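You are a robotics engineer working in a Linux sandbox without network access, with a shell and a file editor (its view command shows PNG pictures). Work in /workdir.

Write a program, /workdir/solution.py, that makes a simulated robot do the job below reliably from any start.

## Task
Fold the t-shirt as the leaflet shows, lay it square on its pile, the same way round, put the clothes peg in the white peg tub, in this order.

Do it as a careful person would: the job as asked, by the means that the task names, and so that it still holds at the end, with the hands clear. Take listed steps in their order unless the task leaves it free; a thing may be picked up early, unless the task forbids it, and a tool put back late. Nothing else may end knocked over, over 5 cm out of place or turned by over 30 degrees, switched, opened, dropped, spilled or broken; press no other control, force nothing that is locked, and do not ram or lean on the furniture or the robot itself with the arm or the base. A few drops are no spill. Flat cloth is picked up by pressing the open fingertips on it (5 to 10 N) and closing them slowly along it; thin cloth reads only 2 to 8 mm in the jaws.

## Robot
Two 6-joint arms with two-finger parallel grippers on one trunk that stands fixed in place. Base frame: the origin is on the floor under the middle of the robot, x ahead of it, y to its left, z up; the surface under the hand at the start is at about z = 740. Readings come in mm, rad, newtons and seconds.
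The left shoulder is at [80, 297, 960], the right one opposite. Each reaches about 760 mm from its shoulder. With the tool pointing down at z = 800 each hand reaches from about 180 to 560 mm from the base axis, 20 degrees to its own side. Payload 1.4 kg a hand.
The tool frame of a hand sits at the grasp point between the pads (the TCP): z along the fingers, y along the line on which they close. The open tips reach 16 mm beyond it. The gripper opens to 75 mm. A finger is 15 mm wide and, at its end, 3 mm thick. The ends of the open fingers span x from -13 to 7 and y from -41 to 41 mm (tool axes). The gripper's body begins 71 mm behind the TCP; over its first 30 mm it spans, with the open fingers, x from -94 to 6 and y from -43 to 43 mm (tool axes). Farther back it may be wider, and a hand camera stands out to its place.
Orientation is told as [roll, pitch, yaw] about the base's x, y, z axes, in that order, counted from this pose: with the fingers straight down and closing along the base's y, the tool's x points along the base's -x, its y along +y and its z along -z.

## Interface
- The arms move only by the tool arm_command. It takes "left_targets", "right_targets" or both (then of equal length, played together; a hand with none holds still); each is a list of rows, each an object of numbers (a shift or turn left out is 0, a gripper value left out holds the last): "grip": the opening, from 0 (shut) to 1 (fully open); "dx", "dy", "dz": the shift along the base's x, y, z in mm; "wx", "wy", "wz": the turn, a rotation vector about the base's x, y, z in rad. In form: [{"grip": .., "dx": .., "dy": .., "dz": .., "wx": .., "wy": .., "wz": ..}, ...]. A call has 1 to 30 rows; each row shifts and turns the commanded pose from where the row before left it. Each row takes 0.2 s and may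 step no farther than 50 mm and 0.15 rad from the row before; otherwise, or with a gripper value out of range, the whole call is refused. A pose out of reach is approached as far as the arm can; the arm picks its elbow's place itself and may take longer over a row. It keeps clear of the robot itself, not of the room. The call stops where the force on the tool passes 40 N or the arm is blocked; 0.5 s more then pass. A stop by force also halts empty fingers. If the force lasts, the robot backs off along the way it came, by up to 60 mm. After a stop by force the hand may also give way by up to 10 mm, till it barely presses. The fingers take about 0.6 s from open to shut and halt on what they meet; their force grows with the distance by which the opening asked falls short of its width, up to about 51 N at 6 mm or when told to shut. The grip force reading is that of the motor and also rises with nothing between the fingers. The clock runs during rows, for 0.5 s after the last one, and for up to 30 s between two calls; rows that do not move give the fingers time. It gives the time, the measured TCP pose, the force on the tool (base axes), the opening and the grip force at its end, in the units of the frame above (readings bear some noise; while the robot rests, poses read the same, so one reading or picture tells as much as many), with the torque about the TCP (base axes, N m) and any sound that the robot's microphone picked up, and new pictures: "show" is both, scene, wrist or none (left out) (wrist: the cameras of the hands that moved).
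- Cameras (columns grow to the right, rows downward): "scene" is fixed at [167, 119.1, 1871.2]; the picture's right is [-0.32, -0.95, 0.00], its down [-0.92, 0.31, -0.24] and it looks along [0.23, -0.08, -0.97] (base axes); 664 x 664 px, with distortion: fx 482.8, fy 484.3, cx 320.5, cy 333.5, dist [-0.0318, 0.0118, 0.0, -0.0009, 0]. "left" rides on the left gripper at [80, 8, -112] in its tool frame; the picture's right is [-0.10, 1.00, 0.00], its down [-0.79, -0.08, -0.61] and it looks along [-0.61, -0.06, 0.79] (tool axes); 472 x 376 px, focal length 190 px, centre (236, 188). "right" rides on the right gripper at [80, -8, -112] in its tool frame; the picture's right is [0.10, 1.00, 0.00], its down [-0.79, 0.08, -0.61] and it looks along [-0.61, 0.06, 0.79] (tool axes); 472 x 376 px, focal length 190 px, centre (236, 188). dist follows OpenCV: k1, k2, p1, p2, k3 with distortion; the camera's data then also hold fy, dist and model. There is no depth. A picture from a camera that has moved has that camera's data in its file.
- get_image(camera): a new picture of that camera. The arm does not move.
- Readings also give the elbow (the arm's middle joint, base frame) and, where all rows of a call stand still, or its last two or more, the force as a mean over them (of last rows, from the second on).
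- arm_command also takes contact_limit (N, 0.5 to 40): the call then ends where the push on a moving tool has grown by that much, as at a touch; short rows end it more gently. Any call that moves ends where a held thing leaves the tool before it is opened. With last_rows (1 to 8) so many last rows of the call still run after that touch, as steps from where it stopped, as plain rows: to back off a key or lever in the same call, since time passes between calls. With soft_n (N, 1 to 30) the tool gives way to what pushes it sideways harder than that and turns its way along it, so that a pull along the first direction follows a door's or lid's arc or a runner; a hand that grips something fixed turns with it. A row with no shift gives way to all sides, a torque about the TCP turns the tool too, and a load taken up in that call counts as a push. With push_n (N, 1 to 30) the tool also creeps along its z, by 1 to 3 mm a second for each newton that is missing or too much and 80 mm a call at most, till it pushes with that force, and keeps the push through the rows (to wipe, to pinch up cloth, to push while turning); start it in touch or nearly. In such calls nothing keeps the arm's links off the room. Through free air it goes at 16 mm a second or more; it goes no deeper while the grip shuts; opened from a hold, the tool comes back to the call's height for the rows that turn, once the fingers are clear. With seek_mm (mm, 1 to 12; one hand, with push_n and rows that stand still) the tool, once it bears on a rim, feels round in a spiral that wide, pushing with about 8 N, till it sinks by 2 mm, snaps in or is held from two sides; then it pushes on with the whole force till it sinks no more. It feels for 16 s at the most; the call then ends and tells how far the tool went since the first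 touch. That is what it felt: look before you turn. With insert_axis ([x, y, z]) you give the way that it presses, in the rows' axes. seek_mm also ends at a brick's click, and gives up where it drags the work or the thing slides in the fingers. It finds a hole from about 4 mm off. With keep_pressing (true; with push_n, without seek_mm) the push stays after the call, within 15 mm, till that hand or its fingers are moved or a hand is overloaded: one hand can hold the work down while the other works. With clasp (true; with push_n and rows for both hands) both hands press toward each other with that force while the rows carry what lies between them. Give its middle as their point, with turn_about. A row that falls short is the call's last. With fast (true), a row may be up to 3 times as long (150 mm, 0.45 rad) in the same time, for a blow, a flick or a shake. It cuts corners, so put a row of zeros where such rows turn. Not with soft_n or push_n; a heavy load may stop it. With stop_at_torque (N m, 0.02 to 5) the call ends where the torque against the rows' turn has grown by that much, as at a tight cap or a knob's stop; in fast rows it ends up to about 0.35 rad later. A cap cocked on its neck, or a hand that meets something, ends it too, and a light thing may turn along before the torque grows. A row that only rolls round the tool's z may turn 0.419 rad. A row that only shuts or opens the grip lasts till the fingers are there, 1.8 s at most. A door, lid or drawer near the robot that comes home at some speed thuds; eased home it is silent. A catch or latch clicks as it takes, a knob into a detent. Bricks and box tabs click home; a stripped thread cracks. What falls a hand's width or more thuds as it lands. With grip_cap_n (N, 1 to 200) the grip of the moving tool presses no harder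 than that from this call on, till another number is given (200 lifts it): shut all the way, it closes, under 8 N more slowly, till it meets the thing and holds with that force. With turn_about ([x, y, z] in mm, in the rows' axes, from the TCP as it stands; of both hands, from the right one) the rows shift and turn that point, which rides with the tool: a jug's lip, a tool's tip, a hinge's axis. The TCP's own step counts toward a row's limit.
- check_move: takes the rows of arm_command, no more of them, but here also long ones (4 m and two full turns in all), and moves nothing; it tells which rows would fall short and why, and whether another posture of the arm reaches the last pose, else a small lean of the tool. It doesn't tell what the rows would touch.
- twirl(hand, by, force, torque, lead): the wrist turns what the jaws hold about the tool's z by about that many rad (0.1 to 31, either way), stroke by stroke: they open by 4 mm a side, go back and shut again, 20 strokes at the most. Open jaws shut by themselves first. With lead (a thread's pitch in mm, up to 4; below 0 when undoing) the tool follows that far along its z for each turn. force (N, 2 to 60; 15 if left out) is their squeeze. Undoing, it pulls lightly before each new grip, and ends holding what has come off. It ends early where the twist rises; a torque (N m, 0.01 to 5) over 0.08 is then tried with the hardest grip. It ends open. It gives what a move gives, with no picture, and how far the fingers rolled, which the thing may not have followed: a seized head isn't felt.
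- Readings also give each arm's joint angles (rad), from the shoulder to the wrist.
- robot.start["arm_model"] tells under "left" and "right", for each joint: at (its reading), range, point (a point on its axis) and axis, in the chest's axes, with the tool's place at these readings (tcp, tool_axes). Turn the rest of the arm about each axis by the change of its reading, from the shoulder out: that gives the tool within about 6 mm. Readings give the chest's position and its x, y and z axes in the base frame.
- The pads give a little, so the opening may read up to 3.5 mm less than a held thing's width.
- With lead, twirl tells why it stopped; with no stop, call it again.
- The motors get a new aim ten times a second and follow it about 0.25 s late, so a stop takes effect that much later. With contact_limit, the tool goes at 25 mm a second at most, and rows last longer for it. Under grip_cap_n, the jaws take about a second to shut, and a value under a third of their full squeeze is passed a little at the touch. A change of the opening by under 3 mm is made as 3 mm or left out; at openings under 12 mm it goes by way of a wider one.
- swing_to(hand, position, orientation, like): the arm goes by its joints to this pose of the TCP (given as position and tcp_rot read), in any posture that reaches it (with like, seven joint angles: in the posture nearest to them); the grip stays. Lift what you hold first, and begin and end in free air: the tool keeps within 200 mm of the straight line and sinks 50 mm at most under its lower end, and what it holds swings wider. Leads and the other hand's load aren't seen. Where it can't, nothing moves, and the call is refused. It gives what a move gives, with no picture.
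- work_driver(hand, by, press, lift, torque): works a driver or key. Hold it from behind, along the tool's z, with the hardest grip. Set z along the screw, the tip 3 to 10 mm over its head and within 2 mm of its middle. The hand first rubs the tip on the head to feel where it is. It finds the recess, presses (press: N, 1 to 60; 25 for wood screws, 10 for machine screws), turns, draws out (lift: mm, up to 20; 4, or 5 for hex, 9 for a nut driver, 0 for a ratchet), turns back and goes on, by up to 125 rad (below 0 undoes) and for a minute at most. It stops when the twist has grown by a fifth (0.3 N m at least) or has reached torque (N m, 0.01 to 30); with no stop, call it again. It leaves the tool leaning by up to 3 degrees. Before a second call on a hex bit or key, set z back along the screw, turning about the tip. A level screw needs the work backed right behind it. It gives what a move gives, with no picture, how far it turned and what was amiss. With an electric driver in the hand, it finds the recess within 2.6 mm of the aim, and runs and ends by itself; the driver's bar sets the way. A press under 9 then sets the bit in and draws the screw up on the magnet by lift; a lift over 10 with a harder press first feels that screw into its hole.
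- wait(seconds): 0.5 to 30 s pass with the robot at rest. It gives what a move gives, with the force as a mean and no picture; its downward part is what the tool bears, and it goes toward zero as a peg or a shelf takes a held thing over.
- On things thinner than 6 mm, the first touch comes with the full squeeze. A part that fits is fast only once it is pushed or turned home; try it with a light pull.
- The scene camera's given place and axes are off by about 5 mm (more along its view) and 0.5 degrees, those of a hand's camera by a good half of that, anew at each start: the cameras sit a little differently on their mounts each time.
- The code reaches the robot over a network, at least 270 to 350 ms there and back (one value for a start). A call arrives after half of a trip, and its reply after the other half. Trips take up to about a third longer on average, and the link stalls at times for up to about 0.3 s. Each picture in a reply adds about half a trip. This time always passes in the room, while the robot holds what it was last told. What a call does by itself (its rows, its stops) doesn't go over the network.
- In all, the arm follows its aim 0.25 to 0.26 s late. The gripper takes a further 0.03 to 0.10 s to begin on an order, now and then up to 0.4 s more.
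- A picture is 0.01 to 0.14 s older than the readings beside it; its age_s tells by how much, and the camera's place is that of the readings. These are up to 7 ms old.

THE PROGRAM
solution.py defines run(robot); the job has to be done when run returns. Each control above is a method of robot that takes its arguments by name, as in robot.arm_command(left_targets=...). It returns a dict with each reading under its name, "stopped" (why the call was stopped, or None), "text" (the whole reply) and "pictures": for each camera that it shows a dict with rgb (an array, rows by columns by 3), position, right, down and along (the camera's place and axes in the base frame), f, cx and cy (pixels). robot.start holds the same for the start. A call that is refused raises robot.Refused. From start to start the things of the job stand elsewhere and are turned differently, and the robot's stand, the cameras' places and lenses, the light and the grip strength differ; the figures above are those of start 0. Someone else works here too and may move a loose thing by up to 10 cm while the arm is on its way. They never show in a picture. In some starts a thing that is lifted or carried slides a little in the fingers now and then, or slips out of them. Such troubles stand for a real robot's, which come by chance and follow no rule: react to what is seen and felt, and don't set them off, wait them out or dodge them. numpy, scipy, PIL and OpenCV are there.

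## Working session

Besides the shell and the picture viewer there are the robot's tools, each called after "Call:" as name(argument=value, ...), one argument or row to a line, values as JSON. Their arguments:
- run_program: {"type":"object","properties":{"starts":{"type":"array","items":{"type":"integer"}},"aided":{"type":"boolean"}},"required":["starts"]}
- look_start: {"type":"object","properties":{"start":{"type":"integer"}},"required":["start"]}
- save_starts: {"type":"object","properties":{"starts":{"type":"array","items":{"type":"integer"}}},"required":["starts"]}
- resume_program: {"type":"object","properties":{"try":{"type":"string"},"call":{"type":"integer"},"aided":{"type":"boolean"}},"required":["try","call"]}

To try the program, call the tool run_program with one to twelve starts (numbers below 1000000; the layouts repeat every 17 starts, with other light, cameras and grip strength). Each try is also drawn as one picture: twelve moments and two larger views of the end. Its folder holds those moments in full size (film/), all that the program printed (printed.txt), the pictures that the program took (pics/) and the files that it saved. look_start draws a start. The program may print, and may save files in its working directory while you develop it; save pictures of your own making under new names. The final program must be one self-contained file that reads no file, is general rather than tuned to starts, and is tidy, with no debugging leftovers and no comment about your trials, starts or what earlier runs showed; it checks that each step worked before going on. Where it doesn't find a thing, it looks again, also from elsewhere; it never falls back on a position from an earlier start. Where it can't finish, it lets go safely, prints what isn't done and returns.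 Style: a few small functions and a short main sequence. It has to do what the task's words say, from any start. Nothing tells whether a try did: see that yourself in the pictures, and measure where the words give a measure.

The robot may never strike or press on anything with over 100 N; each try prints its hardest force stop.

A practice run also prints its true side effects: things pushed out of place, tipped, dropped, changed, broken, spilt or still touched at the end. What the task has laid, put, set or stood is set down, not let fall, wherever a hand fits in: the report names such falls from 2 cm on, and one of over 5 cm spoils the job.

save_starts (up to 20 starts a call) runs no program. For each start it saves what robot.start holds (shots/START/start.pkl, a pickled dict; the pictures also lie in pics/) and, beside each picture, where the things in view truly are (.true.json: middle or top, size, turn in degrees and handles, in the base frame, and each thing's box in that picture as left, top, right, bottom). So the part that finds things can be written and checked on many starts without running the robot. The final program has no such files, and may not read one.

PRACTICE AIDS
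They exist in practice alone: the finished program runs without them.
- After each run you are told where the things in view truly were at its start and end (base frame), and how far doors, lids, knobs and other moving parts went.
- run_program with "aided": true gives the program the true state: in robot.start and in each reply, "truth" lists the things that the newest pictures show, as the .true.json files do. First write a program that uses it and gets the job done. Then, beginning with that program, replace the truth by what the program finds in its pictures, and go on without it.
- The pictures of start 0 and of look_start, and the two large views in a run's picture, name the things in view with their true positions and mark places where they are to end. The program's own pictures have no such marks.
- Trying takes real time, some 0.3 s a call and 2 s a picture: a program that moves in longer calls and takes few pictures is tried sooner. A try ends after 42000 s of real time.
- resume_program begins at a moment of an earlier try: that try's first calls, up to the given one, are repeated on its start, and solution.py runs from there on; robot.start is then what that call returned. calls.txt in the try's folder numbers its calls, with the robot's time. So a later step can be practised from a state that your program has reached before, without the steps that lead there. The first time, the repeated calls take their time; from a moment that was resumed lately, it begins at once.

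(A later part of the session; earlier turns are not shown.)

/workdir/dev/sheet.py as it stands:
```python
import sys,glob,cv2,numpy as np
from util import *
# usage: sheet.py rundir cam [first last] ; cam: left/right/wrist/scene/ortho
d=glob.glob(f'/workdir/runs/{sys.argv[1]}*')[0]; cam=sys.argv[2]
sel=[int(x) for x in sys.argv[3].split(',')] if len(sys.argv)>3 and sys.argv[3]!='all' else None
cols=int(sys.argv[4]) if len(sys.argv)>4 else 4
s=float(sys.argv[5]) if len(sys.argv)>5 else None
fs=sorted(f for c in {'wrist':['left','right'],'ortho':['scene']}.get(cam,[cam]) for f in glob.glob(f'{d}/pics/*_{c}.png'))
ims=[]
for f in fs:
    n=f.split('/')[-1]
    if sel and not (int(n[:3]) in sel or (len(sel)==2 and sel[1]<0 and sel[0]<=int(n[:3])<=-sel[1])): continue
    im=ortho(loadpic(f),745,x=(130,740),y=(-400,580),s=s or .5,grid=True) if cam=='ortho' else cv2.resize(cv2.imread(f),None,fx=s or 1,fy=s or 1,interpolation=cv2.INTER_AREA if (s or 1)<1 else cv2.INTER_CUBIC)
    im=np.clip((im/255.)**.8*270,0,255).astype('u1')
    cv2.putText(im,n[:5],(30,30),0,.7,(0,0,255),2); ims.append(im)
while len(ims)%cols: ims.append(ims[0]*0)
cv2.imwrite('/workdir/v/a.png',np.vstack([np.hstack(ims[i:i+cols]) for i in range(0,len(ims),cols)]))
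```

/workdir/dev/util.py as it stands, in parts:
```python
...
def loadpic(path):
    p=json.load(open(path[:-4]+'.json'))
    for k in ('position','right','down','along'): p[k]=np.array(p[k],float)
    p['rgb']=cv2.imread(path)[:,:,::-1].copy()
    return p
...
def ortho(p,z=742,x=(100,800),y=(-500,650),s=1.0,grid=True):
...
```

```bash
cd /workdir/runs; for d in 00[4-9]*; do echo $d; head -1 $d/printed.txt | cut -c1-40; tail -1 $d/printed.txt | cut -c1-40; done; cat 004*/printed.txt | cut -c1-150
```

```text
004_start0
cal    #1 t=2.1 T=49176 l tip [391.  184
park   #20 t=75.0 T=50637 r tip [ 247.2 
004_start1
cal    #1 t=1.4 T=49174 l tip [390.7  79
park   #20 t=63.8 T=49843 r tip [ 245.6 
004_start2
cal    #1 t=2.1 T=49176 l tip [392.4 133
park   #20 t=51.9 T=49338 r tip [ 379.1 
004_start4
cal    #1 t=1.5 T=49176 l tip [392.4 131
park   #23 t=64.5 T=49467 r tip [ 248.3 
cal    #1 t=2.1 T=49176 l tip [391.  184.4 951. ] err [-8.7  4.4  1. ] [-0.1  1.3  0.6] F [-7.7, 3.6, -2.4] w 74.9 0.0 
cal    #1 t=2.1 T=49176 r tip [ 389.7 -122.8  951. ] err [-10.  -3.   1.] [0.6 1.3 1.5] F [-7.0, -3.6, -2.7] w 74.9 0.1 
cal    #2 t=4.7 T=49183 l tip [326.7 210.8 899.5] err [-2.9  0.4 -0.4] [1.3 1.5 1.3] F [4.7, -3.8, 0.9] w 74.9 0.1 
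cal    #2 t=4.7 T=49183 r tip [ 329.2 -153.9  899.4] err [-0.6 -3.4 -0.5] [-1.4  1.3 -2.5] F [6.4, 1.4, 0.9] w 74.9 0.1 
cal    #3 t=7.4 T=49191 l tip [530.9 159.7 881.6] err [-8.8  0.1  1.7] [-0.1  0.8 -2.6] F [-8.4, 3.6, -1.1] w 74.9 0.2 
cal    #3 t=7.4 T=49191 r tip [529.3 -97.1 881.6] err [-10.4   2.6   1.7] [-0.4  0.9  3. ] F [-8.5, -2.9, -2.1] w 74.9 0.0 
cal    #4 t=9.7 T=49199 l tip [451.4 246.4 933. ] err [  1.7  -3.3 -17. ] [-0.6  1.2 -1.4] F [-0.7, 0.6, -3.6] w 74.9 0.0 
cal    #4 t=9.7 T=49199 r tip [ 450.  -189.7  934.7] err [  0.2   0.5 -15.3] [-1.1  0.9  1.5] F [-1.0, 1.3, -3.4] w 74.9 0.2 
over   #5 t=13.8 T=49210 l tip [520.2 280.1 873.9] err [-13.5  -3.6 112. ] [-0.8  1.2 -1.6] F [-12.3, 1.1, -1.5] w 25.8 0.1 
over   #5 t=13.8 T=49210 r tip [265.1 182.9 870.3] err [ 50.5 -17.4 108.2] [ 1.2 -0.4 -8.5] F [-2.1, -8.0, -0.9] w 25.8 0.0 
press  #6 t=15.5 T=49214 l tip [520.8 280.1 875. ] err [-26.7  -7.5 158.1] [-0.9  1.1 -1.6] F [0.7, -1.0, 0.4] w 25.8 0.0 stopped in row 2 (left hand)
press  #6 t=15.5 T=49214 r tip [261.7 174.6 869. ] err [ 98.4 -42.2 152.1] [-0.8  0.3 -8.1] F [1.5, 2.6, 1.9] w 25.8 0.1 stopped in row 2 (left hand):

close  #7 t=18.6 T=49222 l tip [520.7 279.9 875. ] err [-0.1 -0.2  0. ] [0. 0. 0.] F [2.5, -0.4, 0.9] w 0.0 39.5 
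close  #7 t=18.6 T=49222 r tip [261.6 174.5 868.9] err [-0.1 -0.1 -0.1] [-0.1  0.  -0.1] F [0.3, 0.8, 0.2] w 0.0 39.5 
lift   #8 t=23.0 T=49245 l tip [533.5 138.4 865. ] err [ -0.4   5.1 -11.8] [0.8 0.6 1.4] F [-4.2, 2.1, -3.1] w 0.0 38.9 
lift   #8 t=23.0 T=49245 r tip [207.8 128.4 798.2] err [ -6.1  -3.9 -11.2] [-2.6  0.7 -0.7] F [1.5, 8.5, -2.4] w 0.0 39.3 
lay    #9 t=26.5 T=49262 l tip [529.5 -10.2 764.5] err [-4.5  7.4  4.6] [1.  0.7 1.7] F [-11.3, 6.8, 1.0] w 0.0 39.5 
lay    #9 t=26.5 T=49262 r tip [207.2  59.  750.4] err [-6.6 -6.3 -9.3] [-2.9  1.  -0.4] F [0.9, 5.5, 0.6] w 0.0 39.3 
open   #10 t=35.3 T=49499 l tip [550.9 -42.4 831.5] err [11.6 -1.3 -8.9] [-1.6 -3.   0.1] F [-9.9, 7.9, -0.4] w 38.0 0.1 
open   #10 t=35.3 T=49499 r tip [216.1  52.6 790.8] err [ -4.6  -5.1 -49.1] [-1.4  0.2 -0.5] F [-1.5, 0.5, -4.5] w 38.0 0.1 
look   #11 t=38.7 T=49509 l tip [337.9 195.8 953.6] err [  7.6  -4.2 -26.4] [ 0.1 -1.1  0.3] F [5.3, -3.8, 2.4] w 74.9 0.1 
look   #11 t=38.7 T=49509 r tip [ 332.8 -198.4  943.4] err [  2.5   1.3 -36.6] [ 1.  -1.1  1.3] F [-5.8, -2.7, -2.8] w 74.9 0.1 
park   #12 t=41.1 T=49517 l tip [247.  449.7 972.4] err [ -3.   -0.7 -27.6] [ 1.4 -0.1  0.9] F [-4.7, -3.0, -2.7] w 74.9 0.0 
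park   #12 t=41.1 T=49517 r tip [ 247.7 -448.7  962.5] err [ -2.4   1.5 -37.5] [-0.9 -0.3 -1.2] F [-5.2, 2.6, -3.7] w 74.9 0.1 
over   #13 t=45.6 T=49548 l tip [ 217.9 -137.2  750.1] err [  3.7   2.6 -11.9] [ 0.8 -0.8 -0. ] F [0.6, -1.9, 0.4] w 26.2 0.1 
over   #13 t=45.6 T=49548 r tip [ 534.4 -224.4  743.3] err [  0.5  -0.6 -18.7] [0.4 0.2 0.5] F [1.9, 0.0, 2.3] w 25.8 0.1 
press  #14 t=48.1 T=49687 l tip [ 218.5 -141.7  746.7] err [ 8.   1.1 29.7] [ 0.  -1.3  0.9] F [-2.1, 10.1, 22.8] w 25.8 0.0 
press  #14 t=48.1 T=49687 r tip [ 547.7 -221.9  738.9] err [13.4  1.4 21.7] [ 1.  -2.6  0.5] F [-9.9, -2.7, 20.4] w 25.8 0.0 
close  #15 t=52.6 T=49957 l tip [ 226.1 -152.   751.1] err [15.2 -8.7 33.9] [-1.7 -2.7  1.1] F [-0.1, -0.3, 4.2] w 7.6 2.2 stopped in row 4 (left hand
close  #15 t=52.6 T=49957 r tip [ 568.1 -211.9  741.9] err [32.6 10.9 24.4] [ 2.8 -7.   0.7] F [-1.2, 0.4, 3.8] w 9.1 0.0 stopped in row 4 (left hand)

lift   #16 t=56.5 T=50127 l tip [210.3 -69.5 797.7] err [ -3.7   2.9 -11.6] [2.3 0.3 0.4] F [1.6, -8.1, -1.4] w 1.5 34.3 
lift   #16 t=56.5 T=50127 r tip [533.9 -77.8 862.9] err [  0.   -4.5 -13.8] [-0.4  0.5 -2.3] F [-3.0, -1.4, -2.8] w 2.7 51.5 
lay    #17 t=60.0 T=50275 l tip [209.7 -12.8 759.6] err [-4.1 -6.8 -0.5] [-0.1  0.7 -0. ] F [1.0, -5.1, 3.5] w 1.5 33.8 
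lay    #17 t=60.0 T=50275 r tip [528.1  66.3 760.9] err [ -5.7 -11.1   1.1] [-1.   1.5 -2.7] F [-11.0, -9.3, 0.2] w 2.7 50.9 
open   #18 t=69.3 T=50620 l tip [209.3  13.8 817. ] err [ -8.6  -1.9 -23.1] [-0.3  1.3 -0.4] F [-0.8, -1.3, -4.0] w 37.2 0.1 
open   #18 t=69.3 T=50620 r tip [543.8 101.6 816. ] err [  3.6  -3.2 -24.2] [ 0.8 -1.2 -0.4] F [0.8, -0.7, 0.2] w 37.6 0.1 
look   #19 t=72.6 T=50630 l tip [331.7 194.8 962.6] err [  1.1  -4.6 -17.4] [-2.1 -2.1 -2. ] F [-5.3, 3.0, -3.1] w 74.9 0.0 
look   #19 t=72.6 T=50630 r tip [ 337.6 -198.2  946.7] err [  7.1   1.8 -33.3] [-0. -2. -1.] F [4.7, 1.6, 2.3] w 74.9 0.0 
park   #20 t=75.0 T=50637 l tip [248.8 447.3 983.1] err [ -1.5  -2.8 -16.9] [ 0.4 -1.1  1. ] F [-5.3, -2.8, -3.7] w 74.9 0.0 
park   #20 t=75.0 T=50637 r tip [ 247.2 -454.2  968.3] err [ -2.9  -3.8 -31.7] [-1.5 -0.2 -1.3] F [-4.2, 2.4, -3.0] w 74.9 0.0 
cal    #1 t=1.4 T=49174 l tip [390.7  79.3 951.8] err [-9.  -0.7  1.8] [-0.1  1.3  1.1] F [-7.3, 4.3, -3.7] w 74.9 0.0 
cal    #1 t=1.4 T=49174 r tip [ 398.2 -216.4  957.1] err [-1.9  3.4  7. ] [ 0.9 -0.2 -1.6] F [1.6, 0.9, 2.6] w 74.9 0.1 
cal    #2 t=4.0 T=49182 l tip [330.3 115.3 896.4] err [ 0.5  4.8 -3.5] [1.7 1.2 2. ] F [5.8, -2.4, 0.8] w 74.9 0.2 
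cal    #2 t=4.0 T=49182 r tip [ 329.  -249.8  898.1] err [-0.6  0.6 -1.8] [-1.1  1.5 -1.6] F [6.4, 2.5, 0.9] w 74.9 0.0 
cal    #3 t=6.7 T=49189 l tip [530.1  57.2 882.1] err [-9.7 -2.5  2.1] [ 0.2  0.5 -2.9] F [-7.9, 3.6, -2.3] w 74.9 0.0 
cal    #3 t=6.7 T=49189 r tip [ 531.8 -203.3  883.2] err [-7.9 -3.6  3.3] [-0.1  0.7  2.3] F [-8.0, -2.8, -1.6] w 74.9 0.0 
cal    #4 t=9.1 T=49196 l tip [451.5 152.7 936.2] err [  1.7   2.5 -13.8] [ 1.2  0.9 -1.4] F [2.3, -1.0, -1.8] w 74.9 0.0 
cal    #4 t=9.1 T=49196 r tip [ 453.1 -287.6  933.9] err [  3.5   2.2 -16.1] [0.4 1.5 1.7] F [0.3, -0.5, -4.6] w 74.9 0.1 
over   #5 t=13.7 T=49208 l tip [526.4 176.6 769.6] err [-5.2 -3.3  7.7] [-0.   1.7 -1.2] F [-0.4, -0.6, 1.6] w 35.5 0.0 
over   #5 t=13.7 T=49208 r tip [215.6  92.8 768.3] err [ 1.6 -6.8  6.3] [-1.4  0.1  0. ] F [1.4, 1.1, 0.5] w 35.8 0.1 
press  #6 t=16.3 T=49233 l tip [541.6 176.  741.7] err [ 3.8 -7.1 24.6] [-0.7 -0.8 -0.9] F [-4.3, 0.1, 6.6] w 35.5 0.5 
press  #6 t=16.3 T=49233 r tip [217.7 102.  750. ] err [ 5.1 -5.  33. ] [-0.6 -0.3 -0. ] F [-2.5, -11.0, 15.4] w 35.8 0.1 
close  #7 t=19.8 T=49353 l tip [546.1 176.5 740.9] err [ 8.  -6.6 23.8] [-0.6 -1.6 -0.7] F [-7.0, 0.7, 6.1] w 2.9 54.5 
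close  #7 t=19.8 T=49353 r tip [217.9 105.1 750.2] err [ 5.2 -1.9 33.2] [-0.3 -0.9 -0.3] F [-2.6, -8.6, 14.3] w 3.2 54.5 
lift   #8 t=23.8 T=49515 l tip [531.1  37.4 857.2] err [ -0.5   4.  -16.2] [0.8 1.6 1.4] F [-0.7, 0.9, -2.5] w 2.6 54.7 
lift   #8 t=23.8 T=49515 r tip [215.   34.1 802.5] err [ 0.9  1.6 -6.9] [-1.9 -0.3 -0.8] F [2.7, 7.3, -2.4] w 3.2 53.9 
lay    #9 t=27.5 T=49638 l tip [ 529.4 -106.6  764.3] err [-2.5  7.   4.5] [0.8 1.  1.8] F [-10.5, 10.4, 1.5] w 2.6 53.6 
lay    #9 t=27.5 T=49638 r tip [214.  -26.6 761.1] err [0.  7.4 1.1] [-0.1  0.1 -0.3] F [-0.2, 5.1, 2.3] w 3.2 53.6 
open   #10 t=31.7 T=49753 l tip [ 543.2 -138.3  834.5] err [ 8.1 -1.5 -6. ] [-1.9 -2.3  0.2] F [-1.9, 3.2, 2.0] w 37.8 0.0 
open   #10 t=31.7 T=49753 r tip [210.8 -54.3 819.9] err [ -2.9   2.1 -20.2] [ 0.2  0.8 -0.2] F [-1.1, 0.0, -3.7] w 37.8 0.0 
look   #11 t=35.0 T=49765 l tip [340.6 195.6 953.3] err [ 10.1  -4.3 -26.7] [-0.4 -1.9  0.8] F [4.3, -2.1, 2.7] w 74.6 0.1 
look   #11 t=35.0 T=49765 r tip [ 336.4 -193.   966.1] err [  5.8   6.5 -13.9] [ 1.8 -2.   2. ] F [-5.5, -3.4, -3.2] w 74.6 0.0 
park   #12 t=37.4 T=49772 l tip [248.3 451.  973.9] err [ -1.8   0.7 -26.1] [ 1.  -0.3  1.1] F [-4.2, -2.3, -2.6] w 74.6 0.0 
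park   #12 t=37.4 T=49772 r tip [ 250.5 -448.1  987.1] err [  0.4   2.1 -12.9] [-0.9 -0.4 -1.1] F [-4.8, 3.5, -3.5] w 74.6 0.0 
over   #13 t=41.6 T=49784 l tip [ 254.8 -219.4  841.6] err [40.2 20.7 79.6] [-0.6  0.5  6.7] F [4.1, -10.4, 0.7] w 35.8 0.0 stopped in row 15 (right h
over   #13 t=41.6 T=49784 r tip [ 520.5 -326.7  850. ] err [-11.1  -7.   88.1] [0.8 1.7 0.7] F [9.1, -0.6, -0.8] w 35.8 0.1 stopped in row 15 (right h

press  #14 t=44.4 T=49790 l tip [ 227.6 -243.4  804.6] err [53.8 17.9 87.3] [-3.  -0.2  4.8] F [2.6, 0.6, 2.6] w 35.8 0.0 
press  #14 t=44.4 T=49790 r tip [ 537.3 -324.9  808.2] err [ -6.7 -11.9  91.1] [ 0.7 -1.5  0.8] F [-0.8, -1.9, 2.9] w 35.8 0.1 
close  #15 t=47.5 T=49797 l tip [ 226.6 -244.8  802.4] err [52.8 16.6 85.1] [-3.2 -0.3  4.9] F [0.3, 7.9, 0.5] w 0.0 37.3 
close  #15 t=47.5 T=49797 r tip [ 538.  -324.6  807. ] err [ -6.1 -11.6  89.8] [ 0.7 -1.9  0.6] F [-1.4, -1.4, 2.3] w 0.0 41.5 
lift   #16 t=51.5 T=49808 l tip [ 247.4 -157.3  866.5] err [33.1 15.7 56.9] [0.2 0.6 4.2] F [3.1, -8.9, 0.5] w 0.0 37.5 
lift   #16 t=51.5 T=49808 r tip [ 523.4 -180.   955.3] err [-9.  -7.2 81.6] [ 1.  -1.6 -0.4] F [-12.4, -3.4, -5.2] w 0.0 41.6 
lay    #17 t=55.0 T=49816 l tip [247.9 -88.2 819. ] err [33.6 17.7 59. ] [0.3 1.2 4.4] F [3.4, -7.6, -1.3] w 0.0 37.3 
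lay    #17 t=55.0 T=49816 r tip [517.5 -38.6 842.2] err [-14.3 -12.5  82.3] [-0.   0.8 -0.8] F [-11.4, -6.6, -0.8] w 0.0 41.6 
open   #18 t=58.2 T=49825 l tip [217.8 -91.2 808.4] err [ 37.7  17.3 -31.5] [1.1 1.9 4. ] F [0.5, 0.3, 0.1] w 38.1 0.0 stopped in row 9 (left hand): t
open   #18 t=58.2 T=49825 r tip [537.  -27.9 822.4] err [ -9.3 -29.5 -17.5] [-0.1  0.7 -0.3] F [6.6, 4.2, 1.3] w 38.1 0.0 stopped in row 9 (left hand)

look   #19 t=61.4 T=49835 l tip [332.5 194.7 978.4] err [ 1.9 -4.8 -1.6] [-1.6 -2.3 -1.2] F [-5.4, 2.2, -2.8] w 74.9 0.0 
look   #19 t=61.4 T=49835 r tip [ 338.  -191.8  975. ] err [ 7.7  8.  -5. ] [ 0.6 -1.   0.8] F [5.6, 3.4, 3.3] w 74.9 0.1 
park   #20 t=63.8 T=49843 l tip [250.6 445.6 999.6] err [ 0.4 -4.5 -0.4] [ 0.4 -0.7  1.2] F [-4.2, -2.0, -5.5] w 74.9 0.0 
park   #20 t=63.8 T=49843 r tip [ 245.6 -450.9  994.1] err [-4.3 -0.6 -5.9] [-1.   0.2 -1.1] F [-3.3, 2.8, -3.2] w 74.9 0.0 
cal    #1 t=2.1 T=49176 l tip [392.4 133.6 951.8] err [-7.3  3.7  1.8] [-0.5  1.2  1.2] F [-6.9, 4.8, -2.9] w 75.0 0.1 
cal    #1 t=2.1 T=49176 r tip [ 391.8 -170.5  950.1] err [-7.9 -0.8  0.1] [0.9 1.1 2. ] F [-7.2, -2.3, -3.5] w 75.0 0.0 
cal    #2 t=4.5 T=49182 l tip [328.5 165.9 898.3] err [-1.2  5.4 -1.6] [1.5 1.6 3.4] F [5.1, -2.5, 1.2] w 75.0 0.0 
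cal    #2 t=4.5 T=49182 r tip [ 324.6 -200.2  896.7] err [-4.9  0.3 -3.2] [-1.4  2.1 -2.4] F [4.8, 2.9, 1.0] w 75.0 0.0 
cal    #3 t=7.1 T=49190 l tip [530.6 105.3 882.7] err [-9.  -4.3  2.8] [ 0.2  1.  -3.2] F [-8.7, 3.3, -1.2] w 75.0 0.0 
cal    #3 t=7.1 T=49190 r tip [ 528.6 -149.3  880.3] err [-11.    0.3   0.4] [-0.2  1.   3.4] F [-7.7, -1.8, -0.8] w 75.0 0.1 
cal    #4 t=9.3 T=49196 l tip [456.2 199.7 929.6] err [  6.3  -0.5 -20.4] [ 1.   0.7 -1.8] F [-0.1, 0.5, -4.0] w 75.0 0.0 
cal    #4 t=9.3 T=49196 r tip [ 455.1 -240.   935.1] err [  5.2  -0.1 -14.9] [0.  0.4 1.9] F [-1.0, 0.3, -4.2] w 75.0 0.1 
over   #5 t=13.3 T=49206 l tip [517.3 218.7 866.6] err [-10.4  -5.1 104.6] [-0.4  1.2 -1.5] F [-9.8, 1.5, -0.8] w 50.0 0.0 
over   #5 t=13.3 T=49206 r tip [250.2 147.7 868.7] err [ 35.8  -2.7 106.6] [ 1.5 -0.8 -3.3] F [-4.8, -10.1, -1.9] w 50.0 0.0 
press  #6 t=14.8 T=49210 l tip [519.2 218.6 866.6] err [-19.3 -10.5 149.6] [-0.6  0.8 -1.4] F [-8.3, 1.7, -1.0] w 50.0 0.1 
press  #6 t=14.8 T=49210 r tip [245.4 143.4 864.3] err [ 67.4  -8.9 147.2] [ 0.1 -0.4 -2.1] F [2.7, 2.4, 1.8] w 50.0 0.0 
close  #7 t=17.9 T=49218 l tip [521.  218.9 867.1] err [-17.6 -10.2 150.1] [-0.6  0.6 -1.2] F [-8.4, 1.0, 0.4] w 0.0 40.5 
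close  #7 t=17.9 T=49218 r tip [244.5 144.4 861.9] err [ 66.5  -7.9 144.8] [ 0.3 -0.4 -1.9] F [0.4, 0.2, 1.6] w 0.0 40.5 
lift   #8 t=19.9 T=49224 l tip [514.4 214.9 885.5] err [-10.9 129.1  17.4] [ 0.9  8.8 32. ] F [-0.1, 0.2, -3.5] w 0.0 40.4 
lift   #8 t=19.9 T=49224 r tip [279.1 143.2 903.3] err [64.5 62.1 94.3] [-7.1 -1.4 -2.4] F [2.9, 5.7, 1.1] w 0.0 40.9 
lay    #9 t=23.1 T=49234 l tip [523.4  75.6 809.7] err [ -4.7 130.   50.4] [-0.1  6.2 34.1] F [1.0, -1.5, 3.3] w 0.0 41.0 
lay    #9 t=23.1 T=49234 r tip [271.8  65.1 837.7] err [57.8 51.9 78.9] [-11.1   0.8  -1.8] F [3.6, 7.7, -0.1] w 0.0 40.0 
open   #10 t=25.3 T=49242 l tip [523.8  21.9 801.3] err [ -8.9 225.3 -38. ] [-0.9  6.2 31.4] F [-10.8, 7.0, -0.4] w 0.0 40.3 
open   #10 t=25.3 T=49242 r tip [252.4  42.7 832.4] err [96.2 93.4 -6.5] [-10.1   0.6  -1.3] F [5.4, 5.4, -1.2] w 0.0 40.9 
look   #11 t=28.3 T=49250 l tip [369.6 347.7 897.9] err [ 39.  145.2 -82.3] [ 8.3 -4.6 29.5] F [7.1, 0.5, 1.2] w 67.8 0.2 
look   #11 t=28.3 T=49250 r tip [384.2 -58.6 949.9] err [ 54.4 140.2 -30.1] [ 4.5  0.2 17.9] F [-10.3, -7.1, -5.5] w 67.5 0.0 
park   #12 t=30.6 T=49257 l tip [279.3 599.3 924.7] err [ 30.4 146.7 -75.6] [10.3  1.7 28.2] F [-6.1, -5.4, -2.4] w 74.9 0.0 
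park   #12 t=30.6 T=49257 r tip [ 302.4 -314.3  965.4] err [ 52.8 134.7 -34.6] [ 3.7  0.9 15.5] F [5.8, -0.8, 2.0] w 75.0 0.1 
over   #13 t=34.5 T=49269 l tip [273.  -39.4 788.2] err [ 56.3 149.9  26.1] [-0.  -4.  30.8] F [-2.2, 5.0, 1.2] w 49.8 0.1 
over   #13 t=34.5 T=49269 r tip [ 569.6 -133.2  841.6] err [ 41.3 129.2  79.6] [ 1.2  0.3 18.2] F [-8.2, -3.7, -0.8] w 50.0 0.1 
press  #14 t=38.3 T=49279 l tip [ 232.6 -168.1  757.8] err [ 75.  172.1  40.6] [-1.1 -3.6 28.1] F [-1.3, 12.3, 0.5] w 49.8 0.0 
press  #14 t=38.3 T=49279 r tip [ 519.  -249.5  783.3] err [ 33.5 144.4  66.5] [-0.2  4.8 16.4] F [11.9, 2.1, -2.0] w 50.0 0.0 
close  #15 t=41.3 T=49289 l tip [ 232.8 -168.5  758.1] err [ 75.2 171.7  40.9] [-1.  -3.8 28.3] F [0.3, 9.0, 1.6] w 0.0 40.7 
close  #15 t=41.3 T=49289 r tip [ 519.7 -249.7  784. ] err [ 34.  144.2  67.2] [-0.2  4.3 16.7] F [9.9, 1.9, -1.7] w 0.0 40.8 
lift   #16 t=43.9 T=49311 l tip [284.5 -11.  783.3] err [ 67.9 108.4 -25.5] [10.9 -1.7 30.4] F [3.5, -5.8, -0.2] w 0.0 41.2 
lift   #16 t=43.9 T=49311 r tip [ 572.1 -125.4  843.9] err [ 45.1  -1.5 -24.6] [  0.7   3.7 -13.4] F [-4.4, -2.0, 1.3] w 0.0 40.8 
lay    #17 t=45.5 T=49317 l tip [281.9   5.5 778.4] err [65.4 56.  20.2] [18.8  1.2 29.9] F [3.6, -6.8, -2.9] w 0.0 40.0 
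lay    #17 t=45.5 T=49317 r tip [ 553.  -114.9  829.2] err [  27.  -128.7   70.2] [ -3.1  10.9 -43.5] F [-2.9, -0.6, -0.5] w 0.0 40.4 
open   #18 t=47.3 T=49324 l tip [272.2  -8.2 778.9] err [123.5  89.2 -59.4] [17.4  0.7 28.5] F [0.8, -0.3, -0.8] w 0.0 41.0 
open   #18 t=47.3 T=49324 r tip [ 553.2 -101.7  833.3] err [  51.8 -263.6   -5.8] [ -2.4   9.9 -42.1] F [-0.5, 0.0, 1.8] w 0.0 41.2 
look   #19 t=50.3 T=49333 l tip [430.5 242.6 905.4] err [102.2  39.3 -75. ] [12.7  4.5 15.4] F [-10.9, 3.3, -2.9] w 70.5 0.1 
look   #19 t=50.3 T=49333 r tip [ 414.7 -424.8  944.1] err [  86.1 -221.5  -36.3] [-13.3   0.5 -41. ] F [10.8, -2.6, 3.6] w 70.7 0.1 
park   #20 t=51.9 T=49338 l tip [394.4 330.4 907.5] err [ 148.1 -122.5  -93.2] [  9.5  14.5 -10.4] F [9.5, 1.6, 0.9] w 74.5 0.1 
park   #20 t=51.9 T=49338 r tip [ 379.1 -500.1  957.4] err [131.2 -47.  -43. ] [-12.    6.3 -12.2] F [-9.3, 4.4, -4.7] w 74.7 0.0 
cal    #1 t=1.5 T=49176 l tip [392.4 131.9 953.4] err [-7.3  2.1  3.4] [-0.9  1.1  0.3] F [-7.3, 3.6, -2.5] w 74.9 0.0 
cal    #1 t=1.5 T=49176 r tip [ 388.6 -169.6  951.2] err [-11.    0.4   1.2] [ 0.4  1.7 -2.2] F [-6.2, -3.2, -2.8] w 74.9 0.1 
cal    #2 t=3.8 T=49183 l tip [327.3 166.3 897.5] err [-2.3  5.7 -2.4] [1.9 2.  3.4] F [6.1, -0.9, 0.3] w 74.9 0.1 
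cal    #2 t=3.8 T=49183 r tip [ 325.3 -202.1  898.1] err [-4.3 -1.6 -1.8] [-1.5  2.  -2.6] F [5.6, 2.3, 1.2] w 74.9 0.0 
cal    #3 t=6.3 T=49190 l tip [529.3 105.7 882.4] err [-10.3  -3.9   2.5] [ 0.1  1.  -3.3] F [-7.4, 3.0, -0.8] w 74.9 0.1 
cal    #3 t=6.3 T=49190 r tip [ 529.6 -147.7  881.6] err [-10.1   1.9   1.7] [-0.1  0.9  3.1] F [-7.3, -2.6, -0.8] w 74.9 0.0 
cal    #4 t=8.5 T=49198 l tip [450.8 197.2 934.3] err [  1.   -2.8 -15.7] [ 0.5  1.  -1.5] F [-1.0, -1.0, -3.7] w 74.9 0.1 
cal    #4 t=8.5 T=49198 r tip [ 450.4 -239.6  935.6] err [  0.7   0.3 -14.4] [-0.2  1.2  1.2] F [-2.5, 0.8, -3.5] w 74.9 0.0 
over   #5 t=13.0 T=49209 l tip [522.4 230.4 870.4] err [ -9.5   0.  108.4] [0.8 0.6 2.7] F [-11.1, 1.6, -1.1] w 35.5 0.0 
over   #5 t=13.0 T=49209 r tip [249.5 148.1 869.2] err [ 35.3  -2.1 107.1] [ 0.5 -0.7 -1.3] F [-6.1, -11.9, -2.9] w 36.0 0.1 
press  #6 t=15.5 T=49216 l tip [541.3 227.8 836.2] err [ -0.7  -2.1 119.1] [ 0.5 -1.1  2.6] F [0.0, -0.7, 2.1] w 35.5 0.1 
press  #6 t=15.5 T=49216 r tip [212.5 153.3 826. ] err [ 34.    1.3 108.9] [ 0.2 -0.1  0.4] F [1.6, 2.8, 1.7] w 36.0 0.0 
close  #7 t=18.9 T=49225 l tip [541.1 227.6 832.8] err [ -0.8  -2.3 115.7] [ 0.4 -0.9  2.2] F [-0.1, -0.9, 2.6] w 0.0 43.2 
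close  #7 t=18.9 T=49225 r tip [212.3 153.8 825.7] err [ 33.8   1.8 108.6] [ 0.3 -0.1  0.3] F [1.5, 2.9, 1.4] w 0.0 43.1 
lift   #8 t=20.3 T=49229 l tip [536.2 228.2 832.9] err [  5.6 143.6 -40. ] [4.4 6.1 6. ] F [2.1, -1.0, -0.8] w 0.0 42.5 
lift   #8 t=20.3 T=49229 r tip [220.5 151.8 834. ] err [ 6.4 71.2 25.1] [-8.9 -0.3 -0.2] F [-3.1, -8.4, -1.4] w 0.0 43.0 
lay    #9 t=21.8 T=49235 l tip [534.6 228.3 832.8] err [  5.3 289.3  74.3] [ 8.3 12.4  9.9] F [1.3, -0.3, -1.4] w 0.0 43.2 
lay    #9 t=21.8 T=49235 r tip [221.  141.2 822.7] err [  7.  130.3  64.5] [-19.5  -0.   -0.3] F [2.3, 9.2, 0.2] w 0.0 42.7 
open   #11 t=25.9 T=49246 l tip [536.9 119.2 862.1] err [  9.8 488.1  23.4] [ 6.6 11.   8.6] F [-8.9, 3.2, -2.9] w 37.9 0.1 
open   #11 t=25.9 T=49246 r tip [218.1  90.1 829.9] err [ 11.1 219.3  -8.3] [-19.2  -0.1  -0.2] F [-0.7, 0.0, -4.4] w 37.9 0.0 
look   #12 t=28.7 T=49253 l tip [424.2 424.9 921.9] err [ 94.6 224.8 -58.1] [0.5 1.4 2.3] F [-0.9, -0.7, -3.3] w 58.1 0.2 
look   #12 t=28.7 T=49253 r tip [283.1  56.5 921.8] err [-45.8 256.  -58.2] [ 3.1  3.2 37.1] F [-7.9, -11.6, -4.0] w 58.1 0.1 
park   #13 t=30.7 T=49259 l tip [382.1 563.1 949.5] err [132.  112.6 -50.5] [  1.8  -0.1 -17.6] F [-9.2, -6.6, -4.6] w 74.9 0.0 
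park   #13 t=30.7 T=49259 r tip [ 227.7 -113.   930.7] err [-20.9 336.5 -69.4] [ 3.7  3.8 50.4] F [2.8, 1.9, 2.7] w 74.9 0.0 
over   #14 t=33.4 T=49268 l tip [379.3 246.9 876.6] err [164.3 434.7 114.8] [ 6.9  2.  39.8] F [-0.2, 2.3, -0.7] w 49.9 0.0 stopped in row 9 (left han
over   #14 t=33.4 T=49268 r tip [361.9 -18.  854.7] err [-166.6  253.2   93.2] [-6.9 10.1 23.7] F [6.7, 6.4, 0.9] w 49.9 0.1 stopped in row 9 (left ha

press  #17 t=44.3 T=49302 l tip [ 216.9 -174.   811.3] err [167.7 452.1  94.4] [ 2.8  2.  20.4] F [2.7, -3.5, 0.8] w 36.0 0.0 stopped in row 2 (left h
press  #17 t=44.3 T=49302 r tip [ 527.5 -265.9  808.4] err [-173.2  256.4   91.6] [-3.1  3.7 10.3] F [-0.4, 0.7, 0.0] w 36.0 0.1 stopped in row 2 (lef

close  #18 t=47.2 T=49311 l tip [ 216.6 -172.8  810.1] err [-0.3  1.1 -1.2] [0.3 0.1 0. ] F [2.1, -4.0, 0.4] w 0.0 42.5 
close  #18 t=47.2 T=49311 r tip [ 527.5 -265.6  808.5] err [0.  0.3 0.1] [0. 0. 0.] F [-0.3, 0.1, -1.0] w 0.0 43.2 
lift   #19 t=51.5 T=49340 l tip [ 210.5 -118.2  797.8] err [ -3.5   4.1 -11.5] [ 2.6 -0.1  0.3] F [2.1, -8.8, -1.3] w 0.0 42.8 
lift   #19 t=51.5 T=49340 r tip [ 528.4 -124.8  857.5] err [ -3.1  -1.8 -16. ] [-0.1  1.7  0.4] F [-1.7, -1.5, -3.3] w 0.0 43.7 
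lay    #20 t=54.8 T=49358 l tip [209.5 -48.3 750.8] err [-4.5  7.  -8.9] [2.9 0.3 0.7] F [0.9, -4.7, -0.6] w 0.0 43.0 
lay    #20 t=54.8 T=49358 r tip [525.2  20.  765.9] err [-6.3 -4.   6. ] [-0.1  1.5  1.1] F [-11.5, -6.1, 1.5] w 0.0 43.2 
open   #21 t=59.1 T=49451 l tip [214.9 -45.4 803.9] err [ -3.5   3.  -36. ] [1.3 0.2 0.5] F [-1.3, 0.0, -3.8] w 37.9 0.1 
open   #21 t=59.1 T=49451 r tip [541.   42.8 813.3] err [  2.3  -0.3 -26.8] [0.4 0.2 0.6] F [1.7, 0.8, -0.9] w 37.9 0.0 
look   #22 t=62.2 T=49460 l tip [333.4 194.5 955.6] err [  2.9  -5.  -24.4] [-1.7 -1.9 -1.8] F [-4.7, 2.1, -2.8] w 74.9 0.0 
look   #22 t=62.2 T=49460 r tip [ 336.7 -197.2  954.7] err [  6.5   2.8 -25.3] [ 0.1 -0.7 -0.7] F [3.6, 0.7, 0.5] w 74.9 0.1 
park   #23 t=64.5 T=49467 l tip [250.5 448.8 974.8] err [  0.4  -1.4 -25.2] [ 0.7 -0.3  1.2] F [-3.9, -3.2, -3.4] w 74.9 0.0 
park   #23 t=64.5 T=49467 r tip [ 248.3 -450.7  979.2] err [ -1.7  -0.4 -20.8] [-1.  -0.  -1.6] F [-4.8, 3.4, -3.6] w 74.9 0.1 
```

```bash
cd /workdir/dev; ls ../runs/004_start1; python3 -c "
import pickle,re
for r in (1,2,0,4):
  H=pickle.load(open(f'../runs/004_start{r}/hist.pkl','rb'))
  for i,h in enumerate(H[:14 if r!=4 else 9]):
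    L=[l for l in h['rep']['text'].split('\n') if not re.match(r'(t:|left_|right_|chest|pictures|(left|right) joints allow)',l)]
    if L: print(r,i+1,h['tag'],' | '.join(L)[:330])
print([k for k in h['rep']])
"; python3 sheet.py 004_start1 ortho 5,7,8,9,10,12 3 .62; cp ../v/a.png ../v/b.png; python3 sheet.py 004_start1 wrist 6,-11 4 .9
```

```text
calls.txt
film
film.png
hist.pkl
pics
printed.txt
solution.py
1 10 open left hand out of reach, approached as far as the arm can: row 13 (row 13: the arm is stretched; short by 13.0 mm and 0.0 rad)
1 13 over left hand out of reach, approached as far as the arm can: row 14 (row 14: the arm would meet the other arm; short by 17.0 mm and 0.052 rad) | the left forearm leant on something, up to 15 N | stops so far: 1 | stopped in row 15 (right hand): the arm was blocked; the commanded pose is now the measured one
1 14 press right hand out of reach, approached as far as the arm can: row 7 (row 7: the arm would meet the other arm; short by 4.0 mm and 0.0 rad) | the left forearm leant on something, up to 6 N | stops so far: 1
2 5 over right hand out of reach, approached as far as the arm can: row 14 (row 14: the arm would meet the other arm; short by 5.0 mm and 0.017 rad)
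2 6 press left hand out of reach, approached as far as the arm can: row 1 (row 1: the arm would meet the other arm; short by 9.0 mm and 0.0 rad)
2 8 lift left hand out of reach, approached as far as the arm can: row 3 (row 3: the arm would meet the other arm; short by 11.0 mm and 0.035 rad)
2 10 open left hand out of reach, approached as far as the arm can: row 4 (row 4: the arm would meet the other arm; short by 10.0 mm and 0.0 rad)
2 11 look right hand out of reach, approached as far as the arm can: row 8 (row 8: joint 4 at its end (1 is at the shoulder); short by 14.0 mm and 0.07 rad)
2 13 over right hand out of reach, approached as far as the arm can: row 14 (row 14: the arm can't take that pose from this posture; short by 20.0 mm and 0.017 rad)
2 14 press left hand out of reach, approached as far as the arm can: row 12 (row 12: the arm would meet the robot's body; short by 8.0 mm and 0.0 rad)
0 5 over left hand out of reach, approached as far as the arm can: row 14 (row 14: the arm would meet the other arm; short by 9.0 mm and 0.017 rad) | right hand out of reach, approached as far as the arm can: row 14 (row 14: the arm would meet the other arm; short by 26.0 mm and 0.105 rad) | the right forearm leant on something, up to 11
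0 6 press stops so far: 1 | stopped in row 2 (left hand): the arm was blocked (forearm on the other arm); the commanded pose is now the measured one
0 7 close stops so far: 1
0 8 lift stops so far: 1
0 9 lay stops so far: 1
0 10 open right hand out of reach, approached as far as the arm can: row 12 (row 12: the arm would meet the other arm; short by 10.0 mm and 0.0 rad) | stops so far: 1
0 11 look the left forearm leant on something, up to 4 N | stops so far: 1
0 12 park stops so far: 1
0 13 over stops so far: 1
0 14 press stops so far: 1
4 5 over left hand out of reach, approached as far as the arm can: row 14 (row 14: the arm would meet the other arm; short by 4.0 mm and 0.035 rad) | the right forearm leant on something, up to 5 N
4 8 lift right hand out of reach, approached as far as the arm can: row 1 (row 1: the arm would meet the other arm; short by 5.0 mm and 0.0 rad)
4 9 lay left hand out of reach, approached as far as the arm can: row 1 (row 1: the arm would meet the other arm; short by 13.0 mm and 0.017 rad)
['stopped', 'text', 't', 'left_position', 'left_tcp_rot', 'left_contact_force', 'left_ft_torque', 'left_gripper_width', 'left_gripper_force', 'left_joint angles', 'left_elbow', 'left hand out of reach, approached as far as the arm can', 'right_position', 'right_tcp_rot', 'right_contact_force', 'right_ft_torque', 'right_gripper_width', 'right_gripper_force', 'right_joint angles', 'right_elbow', "left joints allow a turn about the tool's z of", "right joints allow a turn about the tool's z of", 'chest position', 'chest axes', 'truth']
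```

View /workdir/v/b.png

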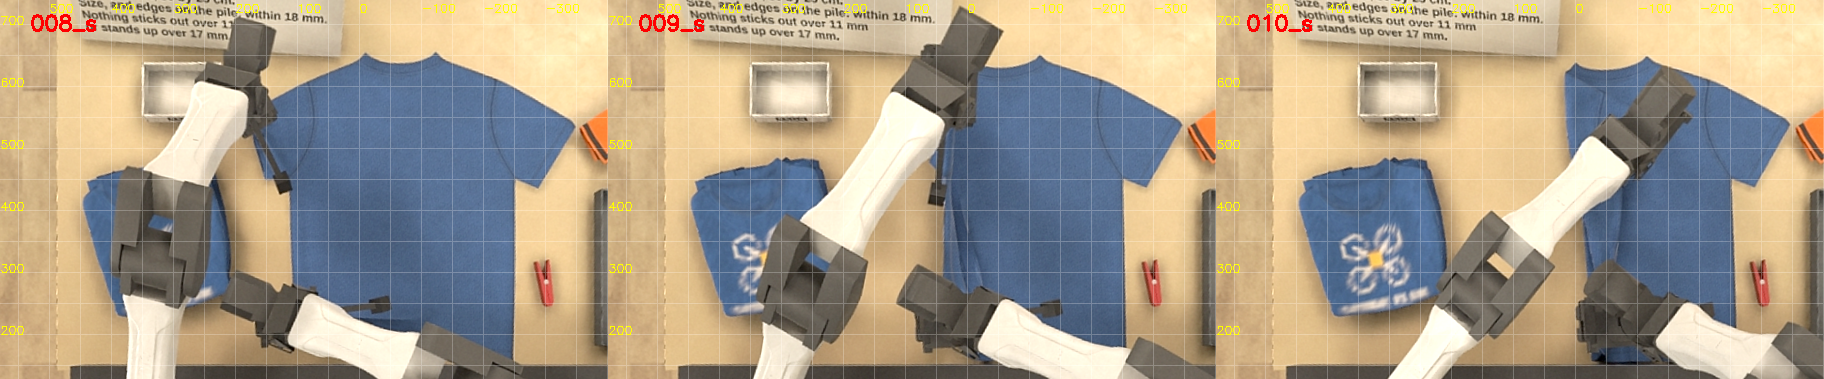

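View /workdir/v/a.png

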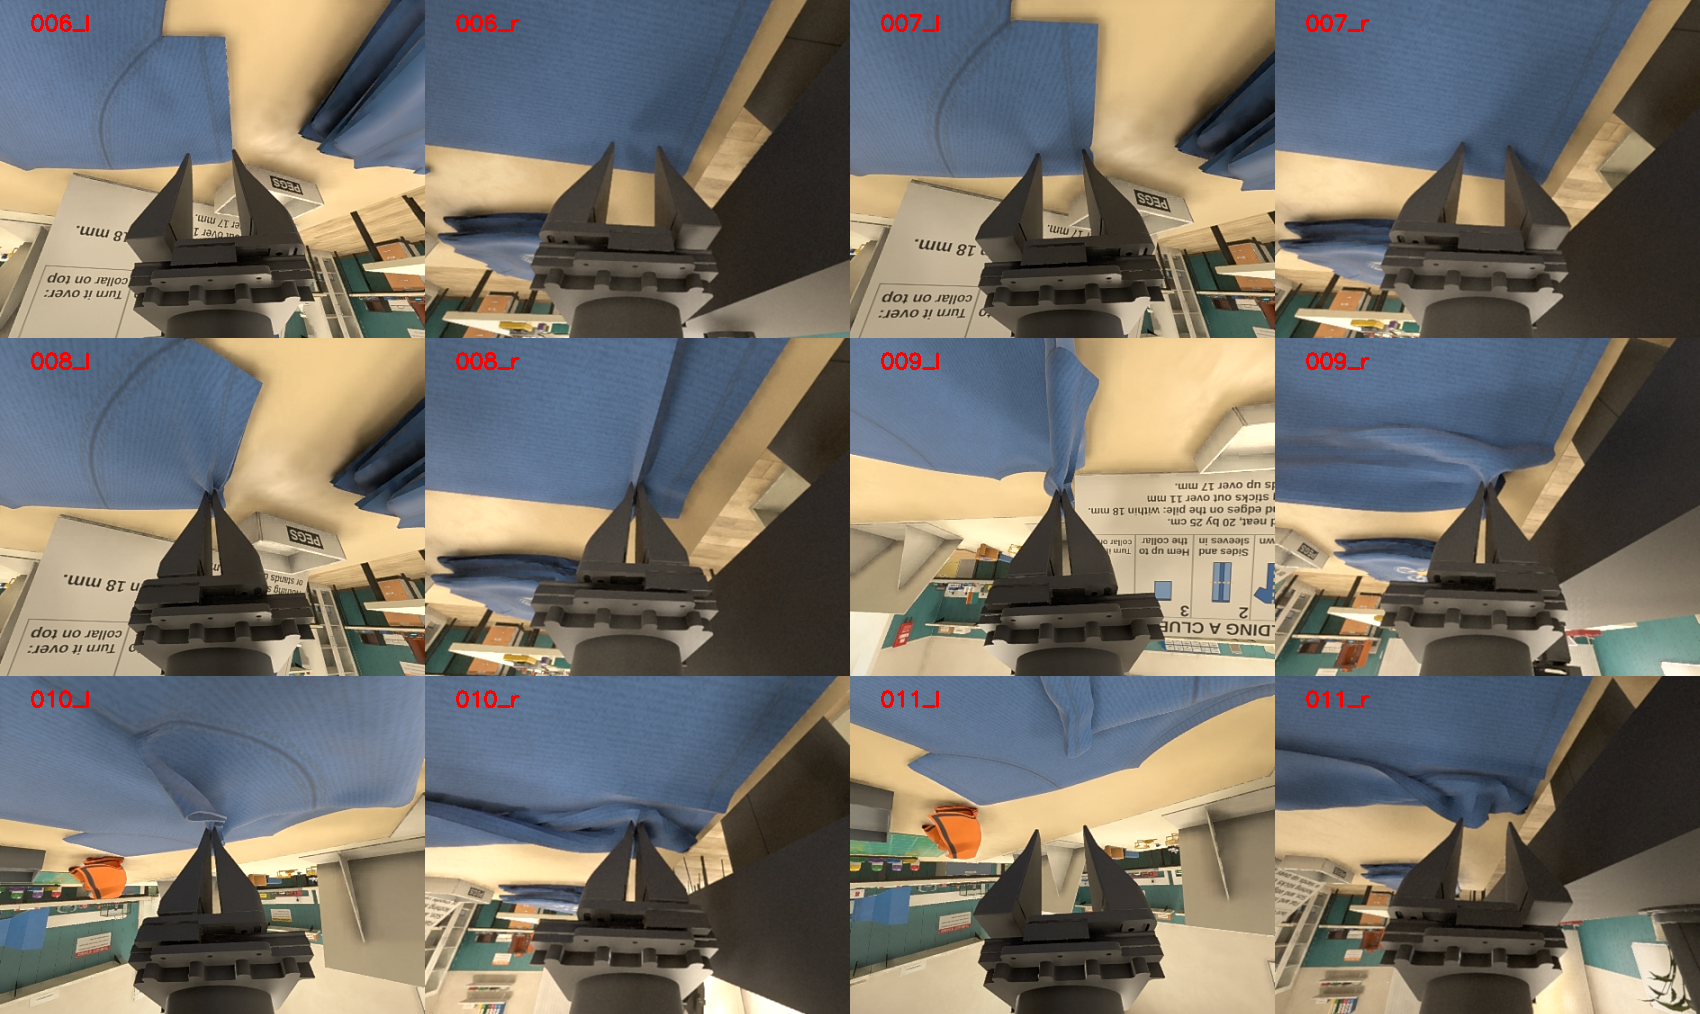

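```bash
cd /workdir/dev; ls ../runs/004_start1/pics | grep png | tr '\n' ' '; python3 -c "
from util import *
f=lambda r,n:np.clip((ortho(loadpic(sorted(glob.glob(f'../runs/{r}/pics/*_scene.png'))[n]),745,x=(130,700),y=(-400,330),s=1.1)/255.)**.7*280,0,255).astype('u1')
cv2.imwrite('../v/a.png',np.hstack([f('004_start1',-1),f('004_start0',-1)]))
"
```

```text
000_left.png 000_right.png 000_scene.png 001_left.png 001_right.png 002_left.png 002_right.png 003_left.png 003_right.png 005_left.png 005_right.png 006_left.png 006_right.png 006_scene.png 007_left.png 007_right.png 008_left.png 008_right.png 008_scene.png 009_left.png 009_right.png 009_scene.png 010_left.png 010_right.png 010_scene.png 011_left.png 011_right.png 011_scene.png 012_left.png 012_right.png 013_scene.png 014_left.png 014_right.png 014_scene.png 015_left.png 015_right.png 016_left.png 016_right.png 016_scene.png 017_left.png 017_right.png 017_scene.png 018_left.png 018_right.png 018_scene.png 019_left.png 019_right.png 019_scene.png 020_left.png 020_right.png 021_scene.png 
```

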